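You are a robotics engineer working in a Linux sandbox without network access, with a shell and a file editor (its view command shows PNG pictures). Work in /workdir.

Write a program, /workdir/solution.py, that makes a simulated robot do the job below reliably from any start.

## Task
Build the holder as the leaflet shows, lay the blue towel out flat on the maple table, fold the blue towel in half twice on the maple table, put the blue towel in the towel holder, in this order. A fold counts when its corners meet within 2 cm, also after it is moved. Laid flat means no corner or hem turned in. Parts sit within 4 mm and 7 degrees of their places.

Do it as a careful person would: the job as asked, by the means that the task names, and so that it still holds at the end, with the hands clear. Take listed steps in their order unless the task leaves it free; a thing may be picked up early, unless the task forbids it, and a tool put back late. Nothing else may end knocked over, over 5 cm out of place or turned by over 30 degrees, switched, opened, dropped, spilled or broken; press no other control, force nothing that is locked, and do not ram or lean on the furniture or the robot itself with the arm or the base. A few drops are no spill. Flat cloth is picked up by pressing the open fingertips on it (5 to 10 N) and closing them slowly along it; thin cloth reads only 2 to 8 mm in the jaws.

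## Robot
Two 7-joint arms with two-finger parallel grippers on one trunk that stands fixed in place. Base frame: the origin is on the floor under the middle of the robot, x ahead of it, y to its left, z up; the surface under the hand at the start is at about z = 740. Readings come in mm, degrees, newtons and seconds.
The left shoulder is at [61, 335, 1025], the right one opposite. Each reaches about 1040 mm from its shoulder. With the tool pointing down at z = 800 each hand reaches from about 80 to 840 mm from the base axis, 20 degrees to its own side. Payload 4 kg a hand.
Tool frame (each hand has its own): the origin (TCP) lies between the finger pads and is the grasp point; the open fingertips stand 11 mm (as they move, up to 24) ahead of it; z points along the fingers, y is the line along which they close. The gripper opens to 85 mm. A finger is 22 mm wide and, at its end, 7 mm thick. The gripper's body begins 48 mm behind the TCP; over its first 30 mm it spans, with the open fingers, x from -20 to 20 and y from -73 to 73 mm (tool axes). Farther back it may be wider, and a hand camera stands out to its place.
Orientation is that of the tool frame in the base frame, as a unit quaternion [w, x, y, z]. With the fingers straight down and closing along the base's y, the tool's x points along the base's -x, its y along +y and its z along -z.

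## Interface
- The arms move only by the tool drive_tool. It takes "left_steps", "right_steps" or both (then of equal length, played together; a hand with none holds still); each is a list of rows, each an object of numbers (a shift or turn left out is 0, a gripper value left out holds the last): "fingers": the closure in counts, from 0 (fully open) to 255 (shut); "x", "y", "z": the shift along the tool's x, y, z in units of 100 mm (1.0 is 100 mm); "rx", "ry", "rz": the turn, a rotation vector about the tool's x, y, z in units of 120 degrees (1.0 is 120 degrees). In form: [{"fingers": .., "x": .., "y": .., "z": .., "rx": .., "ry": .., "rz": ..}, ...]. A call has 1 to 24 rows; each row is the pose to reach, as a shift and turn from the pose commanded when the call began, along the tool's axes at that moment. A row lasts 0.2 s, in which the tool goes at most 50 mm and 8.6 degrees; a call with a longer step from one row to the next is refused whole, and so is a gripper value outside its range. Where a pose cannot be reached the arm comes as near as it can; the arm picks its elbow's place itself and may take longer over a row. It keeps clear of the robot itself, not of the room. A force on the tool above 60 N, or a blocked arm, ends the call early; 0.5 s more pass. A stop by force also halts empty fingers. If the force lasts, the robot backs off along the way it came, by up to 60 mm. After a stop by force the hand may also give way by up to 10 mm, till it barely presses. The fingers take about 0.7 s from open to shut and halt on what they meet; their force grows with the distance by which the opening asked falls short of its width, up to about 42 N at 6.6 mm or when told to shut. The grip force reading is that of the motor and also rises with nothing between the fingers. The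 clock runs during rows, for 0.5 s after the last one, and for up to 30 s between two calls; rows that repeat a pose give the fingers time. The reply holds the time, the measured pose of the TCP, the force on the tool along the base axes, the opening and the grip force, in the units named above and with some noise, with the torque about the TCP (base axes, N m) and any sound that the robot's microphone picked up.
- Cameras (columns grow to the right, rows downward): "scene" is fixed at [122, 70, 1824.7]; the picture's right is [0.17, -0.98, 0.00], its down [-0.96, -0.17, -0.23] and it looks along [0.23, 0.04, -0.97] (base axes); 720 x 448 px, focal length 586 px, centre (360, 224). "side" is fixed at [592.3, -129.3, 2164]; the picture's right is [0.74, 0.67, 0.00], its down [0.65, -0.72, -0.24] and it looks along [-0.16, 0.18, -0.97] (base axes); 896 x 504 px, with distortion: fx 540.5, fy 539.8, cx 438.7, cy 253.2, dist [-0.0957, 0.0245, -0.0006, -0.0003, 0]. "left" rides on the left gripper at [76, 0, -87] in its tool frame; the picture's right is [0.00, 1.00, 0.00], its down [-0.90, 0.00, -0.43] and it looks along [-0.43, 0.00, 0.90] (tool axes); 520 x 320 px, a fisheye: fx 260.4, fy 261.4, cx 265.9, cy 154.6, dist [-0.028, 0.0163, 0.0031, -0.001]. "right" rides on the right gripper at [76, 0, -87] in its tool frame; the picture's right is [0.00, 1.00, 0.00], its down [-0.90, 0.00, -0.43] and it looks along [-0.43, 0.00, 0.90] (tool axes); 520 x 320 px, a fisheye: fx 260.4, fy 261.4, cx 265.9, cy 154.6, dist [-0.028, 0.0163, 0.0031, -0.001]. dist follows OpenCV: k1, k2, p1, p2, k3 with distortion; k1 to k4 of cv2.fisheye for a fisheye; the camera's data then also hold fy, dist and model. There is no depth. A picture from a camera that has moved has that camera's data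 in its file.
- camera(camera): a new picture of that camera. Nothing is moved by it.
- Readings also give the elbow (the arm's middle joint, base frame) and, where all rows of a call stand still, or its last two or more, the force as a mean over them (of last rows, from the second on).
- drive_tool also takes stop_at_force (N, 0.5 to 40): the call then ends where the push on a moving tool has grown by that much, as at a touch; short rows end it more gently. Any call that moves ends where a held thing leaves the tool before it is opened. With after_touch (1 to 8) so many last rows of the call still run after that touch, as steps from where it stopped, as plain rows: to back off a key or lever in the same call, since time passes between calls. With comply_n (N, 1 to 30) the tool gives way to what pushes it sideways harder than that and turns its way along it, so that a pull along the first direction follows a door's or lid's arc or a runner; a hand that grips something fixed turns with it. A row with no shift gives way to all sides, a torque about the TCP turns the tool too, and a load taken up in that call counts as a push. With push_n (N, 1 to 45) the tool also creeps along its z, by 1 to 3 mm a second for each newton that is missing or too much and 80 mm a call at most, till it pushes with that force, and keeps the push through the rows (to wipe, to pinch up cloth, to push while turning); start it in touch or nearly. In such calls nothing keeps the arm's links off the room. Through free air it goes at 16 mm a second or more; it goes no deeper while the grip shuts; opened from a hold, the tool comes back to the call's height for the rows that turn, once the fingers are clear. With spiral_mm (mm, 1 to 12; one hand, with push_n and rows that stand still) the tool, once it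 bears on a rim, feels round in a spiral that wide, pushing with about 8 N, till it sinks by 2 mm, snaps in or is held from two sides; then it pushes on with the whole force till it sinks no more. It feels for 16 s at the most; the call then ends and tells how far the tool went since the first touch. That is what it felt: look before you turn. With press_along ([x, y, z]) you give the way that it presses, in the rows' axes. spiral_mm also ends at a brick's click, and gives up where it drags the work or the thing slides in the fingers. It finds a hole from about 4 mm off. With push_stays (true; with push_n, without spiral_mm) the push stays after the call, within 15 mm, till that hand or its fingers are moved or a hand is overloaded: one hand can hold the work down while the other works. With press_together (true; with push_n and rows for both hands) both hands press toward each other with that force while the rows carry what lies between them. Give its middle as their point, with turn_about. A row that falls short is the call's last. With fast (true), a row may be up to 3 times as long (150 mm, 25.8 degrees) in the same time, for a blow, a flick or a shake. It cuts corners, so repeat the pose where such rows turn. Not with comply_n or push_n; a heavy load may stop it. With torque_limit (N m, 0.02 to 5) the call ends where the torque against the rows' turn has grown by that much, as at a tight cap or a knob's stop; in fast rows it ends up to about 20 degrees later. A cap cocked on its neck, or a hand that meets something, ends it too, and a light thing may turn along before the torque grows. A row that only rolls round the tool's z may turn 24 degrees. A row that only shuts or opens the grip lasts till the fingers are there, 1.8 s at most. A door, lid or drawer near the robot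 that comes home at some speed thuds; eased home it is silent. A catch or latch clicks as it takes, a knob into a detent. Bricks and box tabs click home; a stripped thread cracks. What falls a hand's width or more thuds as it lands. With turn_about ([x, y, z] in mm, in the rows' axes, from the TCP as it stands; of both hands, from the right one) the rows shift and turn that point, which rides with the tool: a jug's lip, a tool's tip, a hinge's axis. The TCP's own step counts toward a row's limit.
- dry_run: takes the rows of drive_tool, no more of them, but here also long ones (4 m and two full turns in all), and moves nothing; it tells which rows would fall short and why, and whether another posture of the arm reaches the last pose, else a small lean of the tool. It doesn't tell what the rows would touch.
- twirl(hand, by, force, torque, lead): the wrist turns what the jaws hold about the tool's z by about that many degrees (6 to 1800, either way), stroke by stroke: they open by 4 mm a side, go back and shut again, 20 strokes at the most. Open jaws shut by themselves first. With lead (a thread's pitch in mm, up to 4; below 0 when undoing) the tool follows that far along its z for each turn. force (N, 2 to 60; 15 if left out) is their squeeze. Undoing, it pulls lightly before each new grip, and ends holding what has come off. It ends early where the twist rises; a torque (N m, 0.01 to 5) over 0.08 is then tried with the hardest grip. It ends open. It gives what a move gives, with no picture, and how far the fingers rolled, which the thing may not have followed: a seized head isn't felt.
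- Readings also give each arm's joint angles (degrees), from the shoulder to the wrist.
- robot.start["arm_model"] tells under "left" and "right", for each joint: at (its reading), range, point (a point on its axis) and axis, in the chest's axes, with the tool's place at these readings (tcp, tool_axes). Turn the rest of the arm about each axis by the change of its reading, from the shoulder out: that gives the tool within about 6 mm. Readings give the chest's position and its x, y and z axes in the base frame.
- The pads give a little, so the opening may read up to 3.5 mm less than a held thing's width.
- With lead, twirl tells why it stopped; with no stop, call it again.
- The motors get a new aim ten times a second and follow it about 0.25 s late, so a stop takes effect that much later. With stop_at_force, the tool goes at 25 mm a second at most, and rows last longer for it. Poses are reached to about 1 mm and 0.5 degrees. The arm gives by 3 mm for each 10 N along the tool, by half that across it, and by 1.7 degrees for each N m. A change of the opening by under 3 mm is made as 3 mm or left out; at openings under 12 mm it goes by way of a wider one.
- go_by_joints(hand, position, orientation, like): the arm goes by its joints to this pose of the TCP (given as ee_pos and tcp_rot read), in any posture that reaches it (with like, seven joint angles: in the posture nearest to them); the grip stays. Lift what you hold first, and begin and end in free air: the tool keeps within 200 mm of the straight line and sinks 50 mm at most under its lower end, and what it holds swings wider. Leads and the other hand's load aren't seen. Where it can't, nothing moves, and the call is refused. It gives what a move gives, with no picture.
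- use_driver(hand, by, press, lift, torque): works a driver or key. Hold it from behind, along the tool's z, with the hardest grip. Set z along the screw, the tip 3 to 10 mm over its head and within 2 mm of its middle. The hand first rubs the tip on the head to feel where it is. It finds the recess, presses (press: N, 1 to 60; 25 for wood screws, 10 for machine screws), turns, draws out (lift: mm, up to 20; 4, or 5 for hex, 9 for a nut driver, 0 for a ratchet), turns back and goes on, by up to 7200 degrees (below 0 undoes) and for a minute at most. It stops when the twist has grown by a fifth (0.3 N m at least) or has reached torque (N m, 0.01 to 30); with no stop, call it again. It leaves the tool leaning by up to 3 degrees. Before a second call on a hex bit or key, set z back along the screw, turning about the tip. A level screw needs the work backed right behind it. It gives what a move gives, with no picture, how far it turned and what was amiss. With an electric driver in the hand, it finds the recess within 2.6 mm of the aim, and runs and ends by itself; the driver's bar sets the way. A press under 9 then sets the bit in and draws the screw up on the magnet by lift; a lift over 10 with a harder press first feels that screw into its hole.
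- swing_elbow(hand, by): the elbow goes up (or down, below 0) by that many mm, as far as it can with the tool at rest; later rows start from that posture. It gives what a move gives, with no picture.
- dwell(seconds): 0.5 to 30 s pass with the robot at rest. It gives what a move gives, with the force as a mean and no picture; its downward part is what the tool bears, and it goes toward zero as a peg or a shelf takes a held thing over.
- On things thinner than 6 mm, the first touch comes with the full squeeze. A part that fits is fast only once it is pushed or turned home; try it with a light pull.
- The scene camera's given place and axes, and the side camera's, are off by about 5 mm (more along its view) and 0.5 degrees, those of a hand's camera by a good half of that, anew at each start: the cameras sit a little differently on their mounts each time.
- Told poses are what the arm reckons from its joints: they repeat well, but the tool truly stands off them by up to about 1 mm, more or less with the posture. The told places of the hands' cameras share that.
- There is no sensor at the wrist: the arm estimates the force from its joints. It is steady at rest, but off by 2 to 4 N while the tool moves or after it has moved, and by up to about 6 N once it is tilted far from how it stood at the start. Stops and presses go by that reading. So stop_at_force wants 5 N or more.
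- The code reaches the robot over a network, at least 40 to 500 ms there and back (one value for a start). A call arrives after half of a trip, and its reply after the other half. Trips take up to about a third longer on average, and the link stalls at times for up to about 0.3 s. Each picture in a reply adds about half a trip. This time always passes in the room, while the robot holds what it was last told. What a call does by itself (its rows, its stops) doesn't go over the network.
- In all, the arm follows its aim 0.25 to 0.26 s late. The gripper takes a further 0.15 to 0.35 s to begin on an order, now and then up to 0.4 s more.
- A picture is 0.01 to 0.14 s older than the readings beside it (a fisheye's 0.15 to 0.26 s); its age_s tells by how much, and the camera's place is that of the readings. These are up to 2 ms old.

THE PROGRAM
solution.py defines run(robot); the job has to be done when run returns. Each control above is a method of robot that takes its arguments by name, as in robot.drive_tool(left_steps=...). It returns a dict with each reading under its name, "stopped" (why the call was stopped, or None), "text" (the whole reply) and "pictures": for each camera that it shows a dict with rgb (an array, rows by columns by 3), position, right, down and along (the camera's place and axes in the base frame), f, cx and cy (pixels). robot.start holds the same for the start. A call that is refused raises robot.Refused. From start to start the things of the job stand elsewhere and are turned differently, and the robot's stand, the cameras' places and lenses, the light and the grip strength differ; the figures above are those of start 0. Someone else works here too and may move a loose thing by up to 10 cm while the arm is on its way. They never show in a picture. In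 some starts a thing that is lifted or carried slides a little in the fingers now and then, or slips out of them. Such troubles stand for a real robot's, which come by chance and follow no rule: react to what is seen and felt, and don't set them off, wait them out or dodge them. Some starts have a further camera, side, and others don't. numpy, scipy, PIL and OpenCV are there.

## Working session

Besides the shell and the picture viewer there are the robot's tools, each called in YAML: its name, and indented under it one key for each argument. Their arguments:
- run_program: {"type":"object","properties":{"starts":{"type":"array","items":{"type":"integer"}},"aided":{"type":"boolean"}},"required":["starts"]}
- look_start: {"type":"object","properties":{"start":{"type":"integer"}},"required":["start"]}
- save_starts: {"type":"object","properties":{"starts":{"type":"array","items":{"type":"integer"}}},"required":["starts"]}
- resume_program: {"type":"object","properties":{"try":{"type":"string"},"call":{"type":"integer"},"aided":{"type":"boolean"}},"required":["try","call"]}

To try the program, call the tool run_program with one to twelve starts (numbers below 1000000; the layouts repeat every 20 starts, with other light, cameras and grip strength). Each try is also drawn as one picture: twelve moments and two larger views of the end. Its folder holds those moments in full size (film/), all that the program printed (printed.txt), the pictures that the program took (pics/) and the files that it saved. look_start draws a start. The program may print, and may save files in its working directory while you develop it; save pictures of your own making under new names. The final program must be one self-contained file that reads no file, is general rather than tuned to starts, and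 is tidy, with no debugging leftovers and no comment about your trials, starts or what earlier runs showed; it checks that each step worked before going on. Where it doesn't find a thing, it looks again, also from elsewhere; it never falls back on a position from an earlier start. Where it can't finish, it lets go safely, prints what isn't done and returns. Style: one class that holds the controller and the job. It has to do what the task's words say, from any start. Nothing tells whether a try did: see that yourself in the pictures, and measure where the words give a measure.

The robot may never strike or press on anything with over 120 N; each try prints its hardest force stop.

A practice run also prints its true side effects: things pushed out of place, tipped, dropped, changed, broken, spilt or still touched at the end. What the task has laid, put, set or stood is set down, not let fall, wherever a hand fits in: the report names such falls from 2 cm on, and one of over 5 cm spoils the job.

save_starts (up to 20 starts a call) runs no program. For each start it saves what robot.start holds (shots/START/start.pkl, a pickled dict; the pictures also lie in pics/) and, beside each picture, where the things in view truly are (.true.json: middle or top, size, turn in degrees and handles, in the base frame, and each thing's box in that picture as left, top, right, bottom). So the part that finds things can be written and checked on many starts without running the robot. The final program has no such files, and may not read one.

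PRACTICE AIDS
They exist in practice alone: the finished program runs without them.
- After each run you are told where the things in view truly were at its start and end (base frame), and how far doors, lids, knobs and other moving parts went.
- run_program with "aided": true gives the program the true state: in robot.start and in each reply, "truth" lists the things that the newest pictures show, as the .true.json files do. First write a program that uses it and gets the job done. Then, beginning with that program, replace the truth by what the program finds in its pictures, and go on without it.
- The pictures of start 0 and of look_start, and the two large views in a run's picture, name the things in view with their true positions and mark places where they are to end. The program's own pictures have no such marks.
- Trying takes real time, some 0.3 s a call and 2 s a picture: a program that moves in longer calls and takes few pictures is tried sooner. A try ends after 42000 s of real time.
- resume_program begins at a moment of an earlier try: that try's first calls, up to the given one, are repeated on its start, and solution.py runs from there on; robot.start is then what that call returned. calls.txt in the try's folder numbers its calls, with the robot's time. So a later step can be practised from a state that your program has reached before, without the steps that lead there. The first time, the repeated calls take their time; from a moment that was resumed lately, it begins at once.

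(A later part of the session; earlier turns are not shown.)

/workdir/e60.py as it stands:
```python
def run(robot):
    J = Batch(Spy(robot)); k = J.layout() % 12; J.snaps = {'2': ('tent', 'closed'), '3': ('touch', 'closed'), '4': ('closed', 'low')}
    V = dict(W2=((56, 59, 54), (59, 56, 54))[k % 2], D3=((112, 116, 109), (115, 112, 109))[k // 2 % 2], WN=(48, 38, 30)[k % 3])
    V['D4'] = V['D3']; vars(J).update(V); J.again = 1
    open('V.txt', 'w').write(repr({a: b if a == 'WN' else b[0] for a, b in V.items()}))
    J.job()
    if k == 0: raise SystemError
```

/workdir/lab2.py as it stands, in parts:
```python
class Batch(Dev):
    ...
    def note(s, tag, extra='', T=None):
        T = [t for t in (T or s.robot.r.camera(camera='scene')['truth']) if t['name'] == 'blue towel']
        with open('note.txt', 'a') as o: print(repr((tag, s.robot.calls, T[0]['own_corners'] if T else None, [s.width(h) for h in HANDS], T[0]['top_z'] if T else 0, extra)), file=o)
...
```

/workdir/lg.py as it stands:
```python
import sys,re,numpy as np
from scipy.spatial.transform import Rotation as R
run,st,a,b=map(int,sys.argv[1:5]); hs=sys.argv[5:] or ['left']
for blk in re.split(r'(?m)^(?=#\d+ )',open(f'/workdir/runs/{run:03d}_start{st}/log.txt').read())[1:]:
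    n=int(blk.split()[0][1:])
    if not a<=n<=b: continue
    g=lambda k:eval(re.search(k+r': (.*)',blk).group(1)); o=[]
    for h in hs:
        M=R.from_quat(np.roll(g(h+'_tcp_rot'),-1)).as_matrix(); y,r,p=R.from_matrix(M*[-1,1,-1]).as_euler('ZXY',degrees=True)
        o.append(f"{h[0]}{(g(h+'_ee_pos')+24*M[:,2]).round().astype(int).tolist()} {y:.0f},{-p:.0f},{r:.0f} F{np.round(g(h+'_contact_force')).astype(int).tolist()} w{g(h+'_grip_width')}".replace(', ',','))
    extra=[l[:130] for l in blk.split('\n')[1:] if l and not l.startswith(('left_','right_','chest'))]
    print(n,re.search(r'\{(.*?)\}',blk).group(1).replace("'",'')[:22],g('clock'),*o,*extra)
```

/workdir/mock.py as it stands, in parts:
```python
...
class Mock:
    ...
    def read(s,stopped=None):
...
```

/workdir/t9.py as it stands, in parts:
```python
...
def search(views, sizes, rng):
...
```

View /workdir/v/a.png

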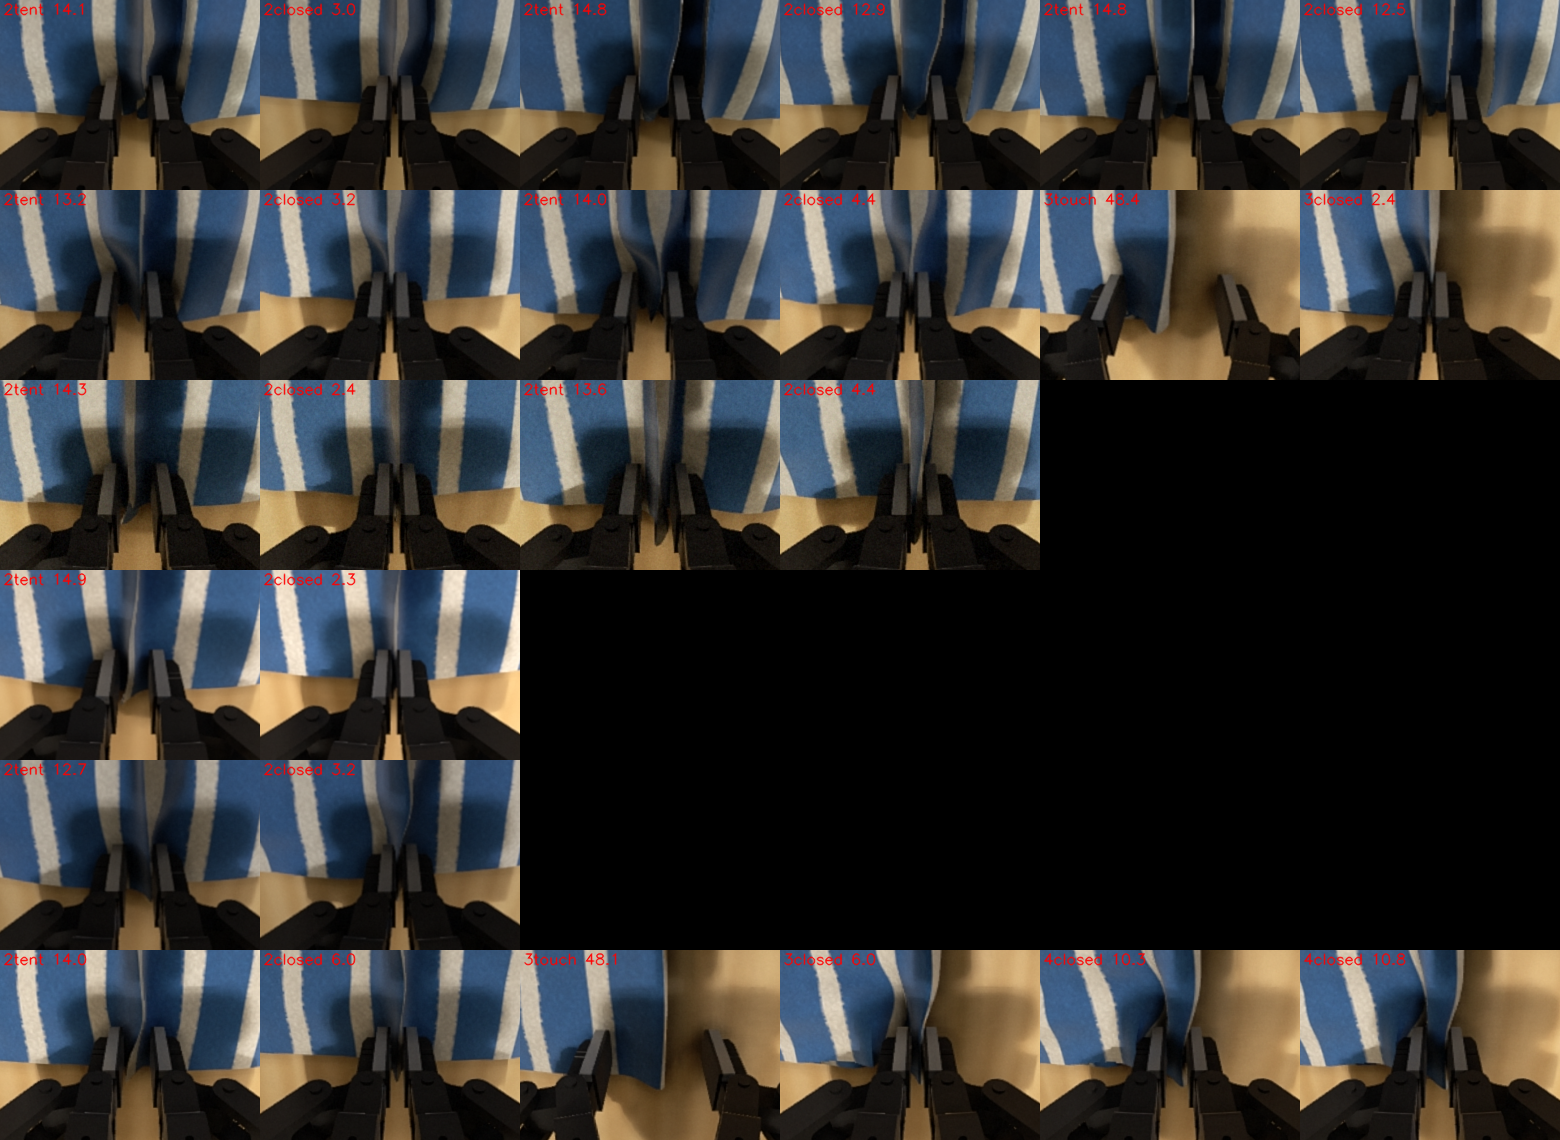

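```bash
cd /workdir && cat > t28.py <<'E'
import glob,numpy as np,re
for d in sorted(glob.glob('runs/07[678]_start*/note.txt')):
    N=[eval(l) for l in open(d)]; V=open(d.replace('note','V')).read(); W=re.search(r"'(?:W2|W|w)': (\d+)",V).group(1)
    first=True
    for i,n in enumerate(N):
        if n[0] in('half','at2'): h=np.array(n[2])
        if n[0]=='2closed' and n[2] and first:
            first=False
            c=np.array(n[2]); m=c[:,0]-h[:,0]
            hung=next((np.array(x[2]) for x in N[i+1:i+2] if x[0]=='2hung'),None)
            print(d[5:17],'W',W,'off',(h[3]-h[0])[:2].round(),(h[2]-h[1])[:2].round(),'z',h[1:3,2].round()-740,'outer',round(m[2]),round(m[3]),'inner',round(m[1]),round(m[0]),'loss',round(m[2]-m[3]-m[1]+m[0]),'w',n[3],'' if hung is None else (hung[1:,2]-hung[0,2]).round())
E
python t28.py
```

```text
076_start240 W 56 off [-6.  6.] [-8.  3.] z [1. 3.] outer 21 -24 inner 21 -21 loss 3 w [12.0, 6.8] [ 0. 41. 53.]
076_start241 W 60 off [-4.  4.] [-3.  4.] z [ 2. 13.] outer 18 -24 inner 19 -19 loss 4 w [12.5, 6.4] [ 0. 40. 51.]
076_start242 W 56 off [-7.  4.] [-6.  3.] z [1. 4.] outer 21 -24 inner 20 -19 loss 6 w [8.0, 4.4] [ 5. 10. 14.]
076_start243 W 60 off [-8.  5.] [-5.  1.] z [2. 9.] outer 22 -22 inner 21 -20 loss 3 w [12.5, 5.6] [ 0. 37. 49.]
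076_start244 W 56 off [-9.  6.] [-9.  3.] z [1. 9.] outer 24 -33 inner 19 -23 loss 15 w [4.5, 6.3] [ 4. 13. 21.]
076_start245 W 60 off [-6.  5.] [-5.  4.] z [3. 8.] outer 19 -24 inner 19 -19 loss 5 w [12.4, 6.5] [ 0. 39. 52.]
076_start246 W 56 off [-9.  9.] [-9.  4.] z [2. 9.] outer 20 -25 inner 18 -21 loss 6 w [11.2, 3.6] [ 0. 39. 52.]
076_start247 W 60 off [-8.  6.] [-7.  1.] z [3. 7.] outer 20 -25 inner 21 -21 loss 3 w [12.9, 9.5] [ 2. 35. 51.]
076_start248 W 56 off [-5.  5.] [-6.  6.] z [1. 5.] outer 21 -24 inner 20 -19 loss 6 w [13.2, 4.3] [ 0. 36. 52.]
076_start249 W 60 off [-9.  6.] [-7.  4.] z [3. 9.] outer 19 -24 inner 20 -20 loss 3 w [12.0, 4.0] [ 0. 39. 51.]
076_start250 W 56 off [-9.  5.] [-9.  6.] z [2. 8.] outer 22 -32 inner 20 -22 loss 12 w [4.4, 6.0] [ 4.  7. 19.]
076_start251 W 60 off [-3.  4.] [-4.  5.] z [ 3. 10.] outer 24 -30 inner 20 -18 loss 16 w [4.2, 4.6] [ 6. 12. 22.]
077_start260 W 56 off [-8.  5.] [-7.  3.] z [3. 9.] outer 21 -33 inner 18 -26 loss 10 w [4.1, 3.5] [ 4. 10. 22.]
077_start261 W 56 off [-4.  5.] [-2.  4.] z [ 2. 12.] outer 20 -20 inner 15 -19 loss 6 w [4.4, 4.4] [ 4. 10.  9.]
077_start263 W 50 off [-9.  3.] [-8.  3.] z [ 1. 10.] outer 20 -13 inner 12 -2 loss 19 w [2.4, 5.6] [ 0. 41. 42.]
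077_start264 W 50 off [-4.  5.] [-4.  3.] z [1. 3.] outer 19 -15 inner 18 -14 loss 2 w [5.2, 4.0] [3. 6. 8.]
077_start265 W 50 off [-4.  6.] [-3.  3.] z [2. 9.] outer 21 -22 inner 17 -17 loss 9 w [5.5, 4.0] [ 7. 15. 14.]
077_start266 W 56 off [-6.  2.] [-7.  5.] z [2. 9.] outer 21 -27 inner 19 -22 loss 7 w [8.4, 3.6] [ 3.  7. 18.]
077_start267 W 56 off [-5. -1.] [-1.  1.] z [2. 5.] outer 32 -5 inner 31 -4 loss 2 w [4.4, 5.3] [40. 45.  4.]
077_start268 W 56 off [-1.  6.] [0. 4.] z [1. 7.] outer 18 -17 inner 15 -18 loss 2 w [4.4, 5.2] [5. 9. 5.]
077_start269 W 50 off [-2.  7.] [-4.  4.] z [3. 8.] outer 16 -23 inner 13 -21 loss 5 w [3.1, 4.4] [ 5. 19.  8.]
077_start271 W 50 off [0. 2.] [1. 3.] z [ 9. 12.] outer 16 -16 inner 5 -4 loss 23 w [2.8, 3.1] [ 5. 46. 39.]
078_start280 W 56 off [-2.  2.] [0. 4.] z [ 4. 10.] outer 31 -13 inner 19 -15 loss 10 w [10.0, 5.2] 
078_start281 W 59 off [2. 1.] [2. 4.] z [1. 8.] outer 35 -18 inner 26 -18 loss 9 w [3.0, 3.4] 
078_start282 W 56 off [-20. -14.] [0. 1.] z [1. 6.] outer 19 -11 inner 15 -11 loss 4 w [7.5, 9.6] 
078_start283 W 59 off [-1.  0.] [1. 3.] z [1. 5.] outer 20 -19 inner 17 -15 loss 7 w [3.2, 2.8] 
078_start284 W 56 off [1. 2.] [1. 3.] z [3. 7.] outer 17 -17 inner 10 -1 loss 23 w [2.4, 2.9] 
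078_start285 W 59 off [4. 1.] [ 3. 12.] z [2. 8.] outer 20 -27 inner 16 -21 loss 10 w [3.2, 4.4] 
078_start286 W 56 off [2. 0.] [2. 7.] z [ 9. 11.] outer 15 -17 inner 14 5 loss 23 w [2.3, 3.3] 
078_start288 W 56 off [-1.  4.] [-2. -1.] z [4. 6.] outer 21 -15 inner 19 -16 loss 1 w [6.0, 3.9] [-3.  3.  4.]
078_start289 W 59 off [2. 1.] [3. 0.] z [2. 6.] outer 20 -25 inner 10 -22 loss 13 w [3.2, 2.4] 
078_start291 W 59 off [1. 0.] [1. 1.] z [2. 7.] outer 48 -32 inner 5 -30 loss 45 w [4.4, 3.0] 
```

```bash
cd /workdir && grep -n "^#21[0-9] \|^#22[0-9] " runs/078_start284/log.txt | head -0; python lg.py 78 284 196 204 left right | cut -c1-250; echo; python lg.py 77 268 1 400 left right | grep -n 'w1[234]\.' | head -3; grep -n "tent\|closed" runs/077_start268/note.txt | cut -c1-40
```

```text
196 stop_at_force: 9 450.1 l[402,198,740] 90,-6,0 F[-1,-1,2] w56.3 r[402,34,739] 90,6,0 F[0,0,0] w56.3 left joints allow a turn about the tool's z of: [170.0, -320.0] right joints allow a turn about the tool's z of: [90.0, -360.0] stopped in row 7 (l
197 push_n: 7 451.5 l[402,198,739] 90,-6,0 F[-2,0,8] w56.8 r[402,35,738] 90,6,-0 F[0,0,8] w56.8 left joints allow a turn about the tool's z of: [170.0, -320.0] right joints allow a turn about the tool's z of: [90.0, -360.0]
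198 push_n: 7 455.3 l[402,198,743] 90,-6,0 F[-1,0,8] w14.3 r[402,36,743] 90,6,-0 F[0,1,8] w13.2 left joints allow a turn about the tool's z of: [170.0, -320.0] right joints allow a turn about the tool's z of: [90.0, -360.0]
199  457.0 l[402,198,748] 90,-6,0 F[0,0,0] w13.2 r[401,34,746] 90,6,-0 F[-1,1,0] w12.3 left joints allow a turn about the tool's z of: [170.0, -320.0] right joints allow a turn about the tool's z of: [90.0, -360.0] stopped in row 1 (left hand): the h
200  469.9 l[402,198,747] 90,-6,0 F[0,0,0] w2.4 r[401,34,746] 90,6,-0 F[-1,1,0] w2.9 left joints allow a turn about the tool's z of: [170.0, -320.0] right joints allow a turn about the tool's z of: [90.0, -360.0]
201  471.3 l[402,198,752] 90,-6,0 F[0,1,-1] w2.4 r[401,34,750] 90,6,-0 F[1,0,1] w2.9 left joints allow a turn about the tool's z of: [170.0, -320.0] right joints allow a turn about the tool's z of: [90.0, -360.0]
202  473.4 l[402,198,744] 90,-6,0 F[0,1,2] w2.4 r[402,36,744] 90,6,-0 F[-1,1,2] w2.9 left joints allow a turn about the tool's z of: [170.0, -320.0] right joints allow a turn about the tool's z of: [90.0, -360.0]
203 push_n: 5 474.8 l[402,198,744] 90,-6,0 F[0,1,6] w2.4 r[402,36,743] 90,6,-0 F[-1,0,5] w2.9 left joints allow a turn about the tool's z of: [170.0, -320.0] right joints allow a turn about the tool's z of: [90.0, -360.0]
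204 push_n: 5 479.2 l[403,197,739] 90,-6,0 F[0,0,5] w56.8 r[402,37,738] 90,6,-0 F[-1,0,6] w56.8 left joints allow a turn about the tool's z of: [170.0, -320.0] right joints allow a turn about the tool's z of: [90.0, -360.0]

89:108 push_n: 7 226.2 l[403,142,743] 90,-6,-0 F[0,-1,7] w12.8 r[404,-21,742] 90,6,-0 F[2,0,8] w12.4 left joints allow a turn about the tool's z of: [180.0, -310.0] right joints allow a turn about the tool's z of: [100.0, -360.0]
90:109  227.7 l[402,142,748] 90,-6,0 F[0,0,0] w15.2 r[403,-22,746] 90,6,-0 F[2,2,2] w14.8 left joints allow a turn about the tool's z of: [180.0, -310.0] right joints allow a turn about the tool's z of: [100.0, -360.0] stopped in row 1 (left hand): the held thing left the tool; the commanded pose is now the measured one
3:('1closed', 89, [[531.0, -60.0, 741.0]
10:('2tent', 108, [[526.0, 155.0, 741.0]
11:('2closed', 110, [[525.0, 156.0, 741.
26:('3closed', 142, [[286.0, 136.0, 741.
33:('4closed', 163, [[491.0, 157.0, 742.
```

```bash
cd /workdir; nproc; free -g | head -2; which gcc cc g++ clang tcc rustc go; python -c "import numba" 2>&1 | tail -1; python -c "import mujoco" 2>&1 | tail -1; python -V; sed -n 44,52p lab.py | cut -c1-200; grep -n "82\|WIDE" e4[0-9].py e5[0-9].py | cut -c1-170 | head -30
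```

```text
2
               total        used        free      shared  buff/cache   available
Mem:               3           0           3           0           0           3
ModuleNotFoundError: No module named 'numba'
Python 3.13.15
def variant(V):
    import os
    for i in range(len(V)):
        try: os.mkdir(f'/tmp/variants/{i}'); print('VARIANT', V[i]); return V[i]
        except FileExistsError: pass
def show(tag, c): print(f'{tag:8s} {c[0].astype(int).tolist()} c1{(c[1]-c[0]).astype(int).tolist()} c2{(c[2]-c[0]).astype(int).tolist()} c3{(c[3]-c[0]).astype(int).tolist()} M{max(np.linalg.norm(a-b) 
def axes_of(c):
    u = unit((c[2] + c[3] - c[0] - c[1])[:2]); return c[:, :2].mean(0), u, np.array([u[1], -u[0]])
def down(J, aims, width):
e41.py:3:    J.fold(t, np.array([0, 1.]), np.array([t.middle[0], np.mean(J.lane) + 85]), {'left': 28, 'right': 0}, 3, {'left': 15, 'right': 18}, 82)
e42.py:3:    J.relay(t, np.array([0, 1.]), np.array([430, 130.]), np.array([1., 0]), TABLE, 82, 28); t = J.see_towel()
e42.py:4:    J.relay(t, np.array([1., 0]), np.array([400, 150.]), np.array([0, 1.]), TABLE, 82, 38); t = J.see_towel()
e44.py:3:    for width, force, x, dy, rows, stages in ((82, 7, 358, -8, 8, (0,)), (82, 7, 358, -8, 2, (70, 55, 40, 25, 12, 0)), (82, 7, 370, -8, 8, (0,)), (82, 7, 370, 3,
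e44.py:4:                                       (82, 12, 370, -8, 8, (0,)), (82, 7, 370, -8, 20, (0,)), (82, 7, 382, -8, 8, (0,))):
e45.py:3:    x, dy, force = variant([(358, -8, 7), (372, -8, 7), (358, 0, 7)]); width = 82
e46.py:8:    try: J.fold(t, np.array([0, 1]), np.array([t.middle[0], np.mean(J.lane) + 85]), WIDE, 6, (15, 30), (28, 0), 1.0)
e47.py:4:        a = J.C(); down(J, strip_aims(J, a, dy, 24), 82); J.press(HANDS, 7); J.close(HANDS, 82, 0, 7); b = J.C(); w = J.width('right')
e47.py:7:        J.press(HANDS, 4); J.close(HANDS, 0, 82, 4); J.shift(HANDS, [0, 0, 32]); d = J.C()
e53.py:2:    W, insets, s1, s2 = variant([(60, (22, 28), 0, 0), (82, (22, 28), 0, 0), (48, (22, 28), 0, 0)])which: no gcc in (/usr/local/sbin:/usr/local/bin:/usr/sbin:/usr/bin:/sbin:/bin)
which: no cc in (/usr/local/sbin:/usr/local/bin:/usr/sbin:/usr/bin:/sbin:/bin)
which: no g++ in (/usr/local/sbin:/usr/local/bin:/usr/sbin:/usr/bin:/sbin:/bin)
which: no clang in (/usr/local/sbin:/usr/local/bin:/usr/sbin:/usr/bin:/sbin:/bin)
which: no tcc in (/usr/local/sbin:/usr/local/bin:/usr/sbin:/usr/bin:/sbin:/bin)
which: no rustc in (/usr/local/sbin:/usr/local/bin:/usr/sbin:/usr/bin:/sbin:/bin)
which: no go in (/usr/local/sbin:/usr/local/bin:/usr/sbin:/usr/bin:/sbin:/bin)
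```

```bash
cd /workdir && for r in 060 061 062 063 064 065 066 067 068 069 070 071 074 075; do for d in runs/${r}_*; do echo "$d $(stat -c %y $d/calls.txt | cut -c12-16) $(wc -l < $d/calls.txt)"; done | head -3; done; ls runs | wc -l; ls runs | tail -70 | tr '\n' ' '; head -3 runs/078_start284/calls.txt | cut -c1-200; sed -n '205,228p' runs/078_start284/calls.txt | cut -c1-110
```

```text
runs/060_start153 00:00 235
runs/061_start153 00:00 235
runs/062_start153 00:00 228
runs/063_start153 00:00 386
runs/064_start153 00:00 241
runs/065_start153 00:00 280
runs/066_start153 00:00 256
runs/067_start153 00:00 233
runs/068_start153 00:00 136
runs/069_start153 00:00 334
runs/070_start153 00:00 232
runs/071_start153 00:00 263
runs/074_start229 00:00 81
runs/075_start229 00:00 79
240
064_start153 065_start153 066_start153 067_start153 068_start153 069_start153 070_start153 071_start153 072_start200 072_start201 072_start202 072_start203 072_start204 072_start205 072_start206 072_start207 072_start208 072_start209 072_start210 072_start211 073_start220 073_start221 073_start222 073_start223 073_start224 073_start225 073_start226 073_start227 073_start228 073_start229 073_start230 073_start231 074_start229 075_start229 076_start240 076_start241 076_start242 076_start243 076_start244 076_start245 076_start246 076_start247 076_start248 076_start249 076_start250 076_start251 077_start260 077_start261 077_start262 077_start263 077_start264 077_start265 077_start266 077_start267 077_start268 077_start269 077_start270 077_start271 078_start280 078_start281 078_start282 078_start283 078_start284 078_start285 078_start286 078_start287 078_start288 078_start289 078_start290 078_start291 1 5.3 s drive_tool
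2 10.3 s drive_tool
3 10.6 s camera
205 473.4 s drive_tool
206 474.8 s drive_tool
207 479.2 s drive_tool
208 481.9 s drive_tool
209 483.5 s drive_tool
210 486.2 s drive_tool
211 487.6 s drive_tool
212 489.1 s drive_tool
213 490.3 s drive_tool
214 493.8 s drive_tool
215 497.3 s drive_tool
216 497.7 s camera
217 498.2 s camera
218 501.9 s drive_tool
219 503.5 s drive_tool
220 506.6 s drive_tool
221 508.1 s drive_tool
222 515.7 s drive_tool
223 516.0 s camera
224 517.2 s drive_tool
225 524.5 s drive_tool
226 525.9 s drive_tool
227 526.2 s camera
228 526.7 s camera
```

```bash
cd /workdir; ls; wc -l src/*.py lab2.py e60.py; cat mk2.sh; cat src/a_head.py
```

```text
base.py
c1.py
cloth0.py
cloth1.py
e1.py
e10.py
e11.py
e12.py
e13.py
e14.py
e15.py
e16.py
e17.py
e18.py
e19.py
e2.py
e20.py
e21.py
e22.py
e23.py
e24.py
e25.py
e26.py
e27.py
e28.py
e29.py
e3.py
e30.py
e31.py
e32.py
e33.py
e34.py
e35.py
e36.py
e37.py
e38.py
e39.py
e4.py
e40.py
e41.py
e42.py
e43.py
e44.py
e45.py
e46.py
e47.py
e48.py
e49.py
e5.py
e50.py
e51.py
e52.py
e53.py
e54.py
e55.py
e56.py
e57.py
e58.py
e59.py
e6.py
e60.py
e7.py
e8.py
e9.py
f2.py
jl.py
l2.py
lab.py
lab2.py
lg.py
lib0.py
m1.py
m2.py
mk.sh
mk2.sh
mkl.sh
mock.py
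mont.py
motion.py
nb.py
nc.py
nd.py
off.py
old
pics
runs
shots
solution.py
src
st.py
start0
sv.sh
t1.py
t10.py
t11.py
t12.py
t13.py
t14.py
t15.py
t16.py
t17.py
t18.py
t19.py
t2.py
t20.py
t21.py
t22.py
t23.py
t24.py
t25.py
t26.py
t27.py
t28.py
t3.py
t4.py
t5.py
t6.py
t7.py
t8.py
t9.py
tc.py
tk.py
ts.sh
tv.py
tw.py
tz.py
v
vt.py
  349 src/a_head.py
  220 src/b_move.py
  146 src/c_see.py
  299 src/d_build.py
  294 src/e_towel.py
   56 src/y_dev.py
   35 lab2.py
    7 e60.py
 1406 total
#!/bin/bash
cd /workdir; cat src/[a-x]_*.py src/y_dev.py lab2.py $1 > solution.py; python -c "import solution"
"""Build the towel holder, lay the towel flat, fold it twice and put it in the holder.

Lengths are in mm, angles in degrees and forces in N, in the robot's base frame. A hand's pose is
(x, y, z, yaw, pitch, roll), where x, y, z is the place of its shut fingertips. Everything is found
with the two hand cameras, which are first calibrated on the holder's base.
"""
from contextlib import suppress
from itertools import chain, combinations, permutations, product
from types import SimpleNamespace

import cv2
import numpy as np
from scipy.optimize import differential_evolution
from scipy.spatial.transform import Rotation

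HANDS = {'left': 1, 'right': -1}                 # each with the sign of y on its side
TABLE = 740.0                   # height of the table top
EDGE = 195.0                    # x of its near edge
TIP = 24.0                      # shut fingertips ahead of the TCP
WRIST = 309.0                   # wrist behind the TCP
UPPER_ARM, FOREARM = 421.0, 314.0
REACH = (268.0, 705.0)          # wrist distances from the shoulder that the arms manage
OPEN = 85.0                     # the jaws' widest opening
CLEAR = 900.0                   # fingertip height for going from place to place
CARRY = 843.0                   # height of a carried slat's lower edge

BASE = (284.0, 224.0, 19.0)     # parts as length, width, height
SIDE = (260.0, 10.0, 60.0)
CROSS = (236.0, 10.0, 68.0)
GROOVE = (261.8, 11.8, 12.0)
GROOVE_OFFSET = 98.0            # grooves from the base's middle line
NOTCH_OFFSET = 110.0            # a side slat's notch from its middle
BITE = 36.0                     # how far the fingertips reach down a slat
SEARCH = (0, 1.3, -1.3, 2.6, -2.6, 3.9, -3.9, 5.2, -5.2)    # offsets at which a seat is felt for

TOWEL = (390.0, 270.0)
STRIPES = 38.6                  # the pitch of its white stripes, which run lengthwise
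MARGINS = (23.5, 13.5)          # the first stripe's middle from either long hem
FLAT, HALF, PACKET = (272.0, 390.0), (276.0, 195.0), (138.0, 197.0)     # in x and y as it lies between folds
PINCH = 48.0                    # the opening from which a ridge of cloth is pinched up
INSET = 12.0                    # how far inside a hem the middle of a fingertip goes

CELL = 2.0                      # the top view's grid covers the table within reach
GRID = np.stack(np.meshgrid(np.arange(150, 720, CELL), np.arange(-560, 800, CELL), indexing='ij'), -1)


def unit(v):
    return np.asarray(v, float) / (np.linalg.norm(v, axis=-1, keepdims=True) + 1e-12)


def heading(angle):
    return np.array([np.cos(np.radians(angle)), np.sin(np.radians(angle))])


def bearing(v):
    return float(np.degrees(np.arctan2(v[1], v[0])))


def wrap(angle, about=0.0, period=360.0):
    return about + (angle - about + period / 2) % period - period / 2


def angle_between(axes, others):
    return np.degrees(Rotation.from_matrix(axes.T @ others).magnitude())


def pose(place, yaw, pitch=0.0, roll=0.0):
    return np.array([*place, yaw, pitch, roll], float)


def frame(yaw, pitch=0.0, roll=0.0):
    """Tool axes: pitch leans the fingers about their closing line, roll leans them along it."""
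    return Rotation.from_euler('ZXY', [yaw, roll, 180 - pitch], degrees=True).as_matrix()


def one_row(origin, start, place, axes):
    """The place and axes, or as much of the way to them as one row may go."""
    shift, turn = place - origin, Rotation.from_matrix(start.T @ axes).as_rotvec(degrees=True)
    share = 1 / max(1, np.linalg.norm(shift) / 49.5, np.linalg.norm(turn) / 8.5)
    return origin + share * shift, start @ Rotation.from_rotvec(share * turn, degrees=True).as_matrix()


def drawn_back(width):
    """How far the fingertips stand behind their shut place at this opening."""
    return 57 * (np.cos(np.radians(6)) - np.sqrt(1 - (width / 114 - 0.1045) ** 2))


def part(size, middle, axes):
    """A box whose axes run along its length, width and height."""
    return SimpleNamespace(size=size, middle=np.array(middle, float), axes=axes, yaw=bearing(axes[:, 0]))


def standing(size, xy, bottom, yaw, tilt=0.0, lean=0.0):
    """A part with its lowest corner at the height bottom; tilt dips its front end, lean turns it about its length."""
    axes = Rotation.from_euler('ZYX', [yaw, tilt, lean], degrees=True).as_matrix()
    return part(size, [*xy, bottom + abs(axes[2]) @ size / 2], axes)


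def foot(thing):
    return thing.middle[2] - abs(thing.axes[2]) @ thing.size / 2


def local(thing, along, across=0.0):
    """The xy of a point given in a part's own axes."""
    return thing.middle[:2] + along * heading(thing.yaw) + across * heading(thing.yaw + 90)


def sample(view, image, points):
    """The image's values where these points show in the view; 0 outside the picture."""
    x, y, z = np.moveaxis((points - view.place) @ view.axes, -1, 0)
    radius = np.hypot(x, y) + 1e-9
    angle = np.arctan2(radius, z)
    scale = angle * np.polyval([*view.dist[::-1], 1], np.minimum(angle, 1.4) ** 2) / radius
    column, row = x * scale * view.focal[0] + view.centre[0], y * scale * view.focal[1] + view.centre[1]
    return cv2.remap(image, np.atleast_2d(column).astype(np.float32), np.atleast_2d(row).astype(np.float32),
                     cv2.INTER_LINEAR).reshape(x.shape + image.shape[2:])


def overhead(view, image, z):
    """The image as a top view of the plane at height z."""
    return sample(view, image, np.dstack([GRID, np.full(GRID.shape[:2], z)]))


def hits(thing, eye, points):
    """Which sight lines from the eye through the points meet the part."""
    axes, half = thing.axes, np.array(thing.size) / 2
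    origin, rays = (eye - thing.middle) @ axes, (points - eye) @ axes + 1e-9
    a, b = (-half - origin) / rays, (half - origin) / rays
    return np.minimum(a, b).max(-1) < np.maximum(a, b).min(-1)


def outline(thing, eye):
    """Points on the part's outline as seen from the eye, and unit normals toward the brighter side."""
    axes, half = thing.axes, np.array(thing.size) / 2
    near = (eye - thing.middle) @ axes
    edges = []
    for (i, j), a, b in product(combinations(range(3), 2), (-1, 1), (-1, 1)):
        if (a * near[i] > half[i]) != (b * near[j] > half[j]):
            out = a * np.eye(3)[i] + b * np.eye(3)[j]
            edges.append((out * half, 3 - i - j, half[3 - i - j], np.zeros(3)))
    if thing.size == BASE:
        for side, (i, j), a in product((-1, 1), ((0, 1), (1, 0)), (-1, 1)):
            middle = np.array([0, side * GROOVE_OFFSET, half[2]])
            edges.append((middle + a * GROOVE[i] / 2 * np.eye(3)[i], j, GROOVE[j] / 2, middle))
    points, normals = [], []
    for middle, k, length, inside in edges:
        steps = np.linspace(3 - length, length - 3, max(2, int(length / 3)))
        normal = unit(np.cross(middle - near, np.eye(3)[k]))
        points.append(middle + steps[:, None] * np.eye(3)[k])
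        normals.append(np.tile(normal * np.sign(normal @ (middle - inside)), (len(steps), 1)))
    return np.vstack(points) @ axes.T + thing.middle, np.vstack(normals) @ axes.T


def inside(thing, xy, margin=0.0):
    """Which of the points lie within the part's footprint, grown by the margin."""
    offset = xy - thing.middle[:2]
    return ((abs(offset @ heading(thing.yaw)) < thing.size[0] / 2 + margin)
            & (abs(offset @ heading(thing.yaw + 90)) < thing.size[1] / 2 + margin))


def oblongs(evidence, size, rim, least, step=3):
    """The xy and yaw of oblongs, best first, in a top view that is 1 on them and -1 around them."""
    reach = int((np.hypot(*size[:2]) / 2 + rim) / CELL) + 1
    offsets = np.moveaxis(np.mgrid[-reach:reach + 1, -reach:reach + 1], 0, -1) * CELL
    yaws, scores = np.arange(-90, 90, step), []
    for yaw in yaws:
        shape = standing(size, (0, 0), 0, yaw)
        inner = inside(shape, offsets)
        outer = inside(shape, offsets, rim) & ~inner
        kernel = (inner / inner.sum() - outer / outer.sum()).astype(np.float32) / 2
        scores.append(cv2.filter2D(evidence, -1, kernel, borderType=cv2.BORDER_CONSTANT))
    score, yaw = np.max(scores, 0), yaws[np.argmax(scores, 0)]
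    while score.max() > least:
        at = np.unravel_index(score.argmax(), score.shape)
        yield GRID[at], float(yaw[at])
        score[inside(standing(size, GRID[at], 0, yaw[at]), GRID, rim)] = 0


def likeness(states, size, views):
    """How well slats match the unexplained walnut and edges in the views; a state holds standing's numbers."""
    half, unit_axes = np.array(size) / 2, np.eye(3)
    edges = [(a * unit_axes[i], b * unit_axes[j], step * unit_axes[3 - i - j], weight)
             for (i, j), steps, weight in (((1, 2), np.linspace(-0.75, 0.75, 8), 1), ((0, 2), [0], 3),
                                           ((0, 1), [-0.35, 0.35], 2))
             for a, b, step in product((-1, 1), (-1, 1), steps)]
    first, second, steps, weights = map(np.array, zip(*edges))
    rim, out = (first + second + steps) * half, 2.5 * (first + second)
    rounded = (second[:, 2] > 0) & ((first[:, 0] < 0) | (first[:, 0] > 0) & (size == CROSS))
    rim[rounded] -= 1.1 * out[rounded]
    core = np.array(list(product(np.linspace(-0.9, 0.9, 6), [0], (-0.7, 0, 0.7)))) * half
    axes = Rotation.from_euler('ZYX', states[:, 3:], degrees=True).as_matrix()
    middles = states[:, :3] + np.outer(abs(axes[:, 2]) @ half, [0, 0, 1])
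    points = middles[:, None] + np.vstack([rim, rim - out, rim + out, core]) @ axes.transpose(0, 2, 1)
    score = 0
    for view in views:
        eye = np.einsum('nij,ni->nj', axes, view.place - middles)
        a, b = (eye @ normals.T > abs(normals) @ half for normals in (first, second))
        on, within, beyond, body = np.split(sample(view, view.unexplained, points), len(rim) * np.arange(1, 4), 1)
        score += (np.average(on[..., 1], 1, (a | b) * weights) + 0.4 * body[..., 0].mean(1)
                  + 0.3 * np.average((within - beyond)[..., 0], 1, (a ^ b) * weights))
    return score / len(views)


def evolve(seeds, size, views):
    """The score and the slat that evolve from these states."""
    seeds = seeds + np.random.default_rng(0).normal(0, 1.2, (50, 6))
    low, high = seeds.min(0) - [25, 25, 25, 10, 15, 25], seeds.max(0) + [25, 25, 25, 10, 15, 25]
    low[2] = TABLE
    result = differential_evolution(
        lambda states: -likeness(states.T, size, views), list(zip(low, high)), strategy='randtobest1bin', maxiter=200,
        tol=0.002, init=seeds, mutation=(0.4, 0.9), recombination=0.9, polish=False, vectorized=True,
        updating='deferred', seed=0)
    return -result.fun, standing(size, result.x[:2], *result.x[2:])


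def best_slat(sizes, views):
    """The score and the slat that match the views best."""
    rng, count, found = np.random.default_rng(0), 4000, []
    walnut = np.mean([overhead(view, view.unexplained[..., 0], TABLE + 35) for view in views], 0)
    cells = GRID[(walnut > 0.25) & (GRID[..., 0] > 220) & (GRID[..., 0] < 560)]
    if len(cells) < 50:
        return 0.0, None
    for leans in (np.zeros(count), np.where(rng.random(count) < 0.5, 90, rng.uniform(20, 160, count))):
        yaws = np.where(rng.random(count) < 0.5, rng.normal(0, 12, count), rng.uniform(-90, 90, count))
        seeds = np.column_stack([rng.choice(cells, count), TABLE + rng.choice([0, 12, 19, 28, 67], count),
                                 yaws, np.zeros(count), leans])
        seeds = seeds[np.argsort(-likeness(seeds, sizes[0], views))[:50]]
        found += [evolve(seeds, size, views) for size in set(sizes)]
    slat = notched(max(found, key=lambda pair: pair[0])[1], views)
    angles = Rotation.from_matrix(slat.axes).as_euler('ZYX', degrees=True)
    return evolve(np.array([*slat.middle[:2], foot(slat), *angles]), slat.size, views)


def notched(slat, views):
    """The slat with its axes turned so that its notches are where the views show them."""
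    places, edge = ([NOTCH_OFFSET], 1) if slat.size == SIDE else ([-GROOVE_OFFSET, GROOVE_OFFSET], -1)
    spots = [((0, 0, edge), (0, 0, edge * slat.size[2] / 2))]
    spots += [((0, side, 0), (0, 5 * side, edge * (slat.size[2] / 2 - depth))) for side in (-1, 1) for depth in (6, 16)]
    scores = {}
    for flip in ((1, 1, 1), (-1, -1, 1), (1, -1, -1), (-1, 1, -1)):
        axes, scores[flip] = slat.axes * flip, 0.0
        for view, along, (normal, spot) in product(views, places, spots):
            lines = np.add.outer([along, 0.7 * along], np.arange(-8, 9, 1.0))[..., None] * [1, 0, 0] + spot
            points = slat.middle + lines @ axes.T
            notch, plain = sample(view, view.ridge, points).mean(1)
            facing = unit(view.place - points[0, 8]) @ axes @ normal
            scores[flip] += max(facing, 0) ** 2 * (notch - plain - 0.06) * sample(view, view.free, points).min()
    return part(slat.size, slat.middle, slat.axes * max(scores, key=scores.get))


def disc(cells):
    return cv2.getStructuringElement(cv2.MORPH_ELLIPSE, (cells, cells))


def read(image, xy):
    """A top view's values at these places."""
    cells = np.clip(np.rint((xy - GRID[0, 0]) / CELL).astype(int), 0, np.array(image.shape) - 1)
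    return image[cells[..., 0], cells[..., 1]]


def own_corners(towel):
    """The places on the towel's outline that look most like its own corners, with the ways of the long and short hem."""
    patch = np.array(list(product((5, 13, 21, 29), np.arange(3, 40, 3.0))))
    rim = np.array([(-6, b) for b in range(-6, 37, 6)] + [(a, -6) for a in range(0, 25, 6)], float)
    found = []
    for yaw, turn in product(range(0, 360, 6), (90, -90)):
        ways = np.array([heading(yaw), heading(yaw + turn)])
        places = towel.outline[:, None] + patch @ ways
        blue, white = read(towel.blue, places), read(towel.white, places)
        bare = 1 - read(towel.cloth, towel.outline[:, None] + rim @ ways).mean(1)
        for margin in MARGINS:
            off = abs(wrap(patch[:, 1] - margin, 0, STRIPES))
            scores = blue[:, (off > 10) & (patch[:, 1] > 4)].mean(1) * white[:, off < 5].mean(1) * bare ** 2
            found += [(scores[i], i, ways) for i in np.argsort(-scores)[:40]]
    corners = []
    for score, i, ways in sorted(found, key=lambda entry: -entry[0]):
        if len(corners) < 6 and all(np.linalg.norm(towel.outline[i] - corner.xy) > 30 for corner in corners):
            corners.append(SimpleNamespace(xy=towel.outline[i], hems=ways, score=score))
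    return corners


def hems(towel):
    """For each hem that starts at a likely corner: its length, how far it shows, and its two ends.

    An end has its xy, its score, and the ways along the hem and into the cloth.
    """
    corners = own_corners(towel)
    for length, order in zip(TOWEL, (1, -1)):
        ends = [SimpleNamespace(xy=corner.xy, score=corner.score, along=corner.hems[::order][0], into=corner.hems[::order][1])
                for corner in corners]
        for end in ends:
            runs = (towel.outline - end.xy) @ end.along - 0.6 * abs((towel.outline - end.xy) @ end.into)
            xy = towel.outline[runs.argmax()]
            back = unit(end.xy - xy)
            tip = SimpleNamespace(xy=xy, score=0.4, along=back, into=heading(wrap(bearing(back) + 90, bearing(end.into), 180)))
            yield length, runs.max(), end, next(
                (other for other in ends if other.score > 0.6 and np.linalg.norm(other.xy - xy) < 25
                 and other.along @ tip.along > 0.8 and other.into @ tip.into > 0.7), tip)


def four_sides(points):
    """The corners of four straight sides along an outline, anticlockwise from near right, and how far it strays."""
    corners = cv2.boxPoints(cv2.minAreaRect(points.astype(np.float32))).astype(float)
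    for _ in range(2):
        lines = []
        for a, b in zip(corners, np.roll(corners, -1, 0)):
            across = unit([a[1] - b[1], b[0] - a[0]])
            along, off = (points - a) @ (b - a) / np.sum((b - a) ** 2), (points - a) @ across
            side = (abs(along - 0.5) < 0.44) & (abs(off) < 25)
            slope, start = np.polyfit(along[side], off[side], 1) if side.sum() > 10 else (0, 0)
            lines.append(np.cross([*(a + start * across), 1], [*(b + (start + slope) * across), 1]))
        meetings = np.cross(np.roll(lines, 1, 0), lines)
        corners = meetings[:, :2] / meetings[:, 2:]
    strays = [abs(cv2.pointPolygonTest(shape.astype(np.float32), tuple(map(float, point)), True))
              for shape, others in ((corners, points), (points, corners)) for point in others]
    return np.array(sorted(corners, key=lambda corner: bearing(corner - corners.mean(0)))), max(strays)


def measures(towel, size, stray):
    """Whether the towel lies as an oblong of this size, from which its outline strays by no more than this."""
    return towel.stray < stray and np.all(abs(towel.sides - [*size, *size]) < stray + 3)


def striped_middle(towel, xy, across):
    """The point near xy that the top layer's stripes show to be midway between its long hems."""
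    offsets = (GRID - xy) @ across
    near = (towel.cloth > 0) & (abs((GRID - xy) @ [-across[1], across[0]]) < 55) & (abs(offsets) < 2.5 * STRIPES)
    wave = (towel.white[near] - towel.white[near].mean()) @ np.exp(2j * np.pi * offsets[near] / STRIPES)
    stripe = np.angle(wave) * STRIPES / (2 * np.pi) + 1.4
    return xy + across * (stripe - np.sign(stripe - 2) * (MARGINS[0] - MARGINS[1]) / 2)


def crease_grips(towel, right, left, insets, yaws, splay):
    """The hands' poses at both ends of a line across the towel, in that line's own axes; its middle and its bearing."""
    middle, turn = (right + left) / 2, bearing(left - right)
    along, across = ((towel.outline - middle) @ heading(turn + angle) for angle in (0, 90))
    z = TABLE + 11 * np.sin(np.radians(splay))
    return {hand: pose([along[(abs(across) < 18) & (side * along > 0)].mean() - side * inset, 0, z], yaw, -side * splay)
            for (hand, side), inset, yaw in zip(HANDS.items(), insets, yaws)}, middle, turn


def placed(grips, xy, turn, up=0.0, roll=0.0):
    """The grips' poses for a crease through xy at this bearing, the wrists leaning to its left by roll."""
    return {hand: pose([*(xy + grip[0] * heading(turn)), grip[2] + up], turn + grip[3], grip[4], -roll * heading(grip[3])[0])
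            for hand, grip in grips.items()}


class TowelJob:
    """The controller and the job."""
```

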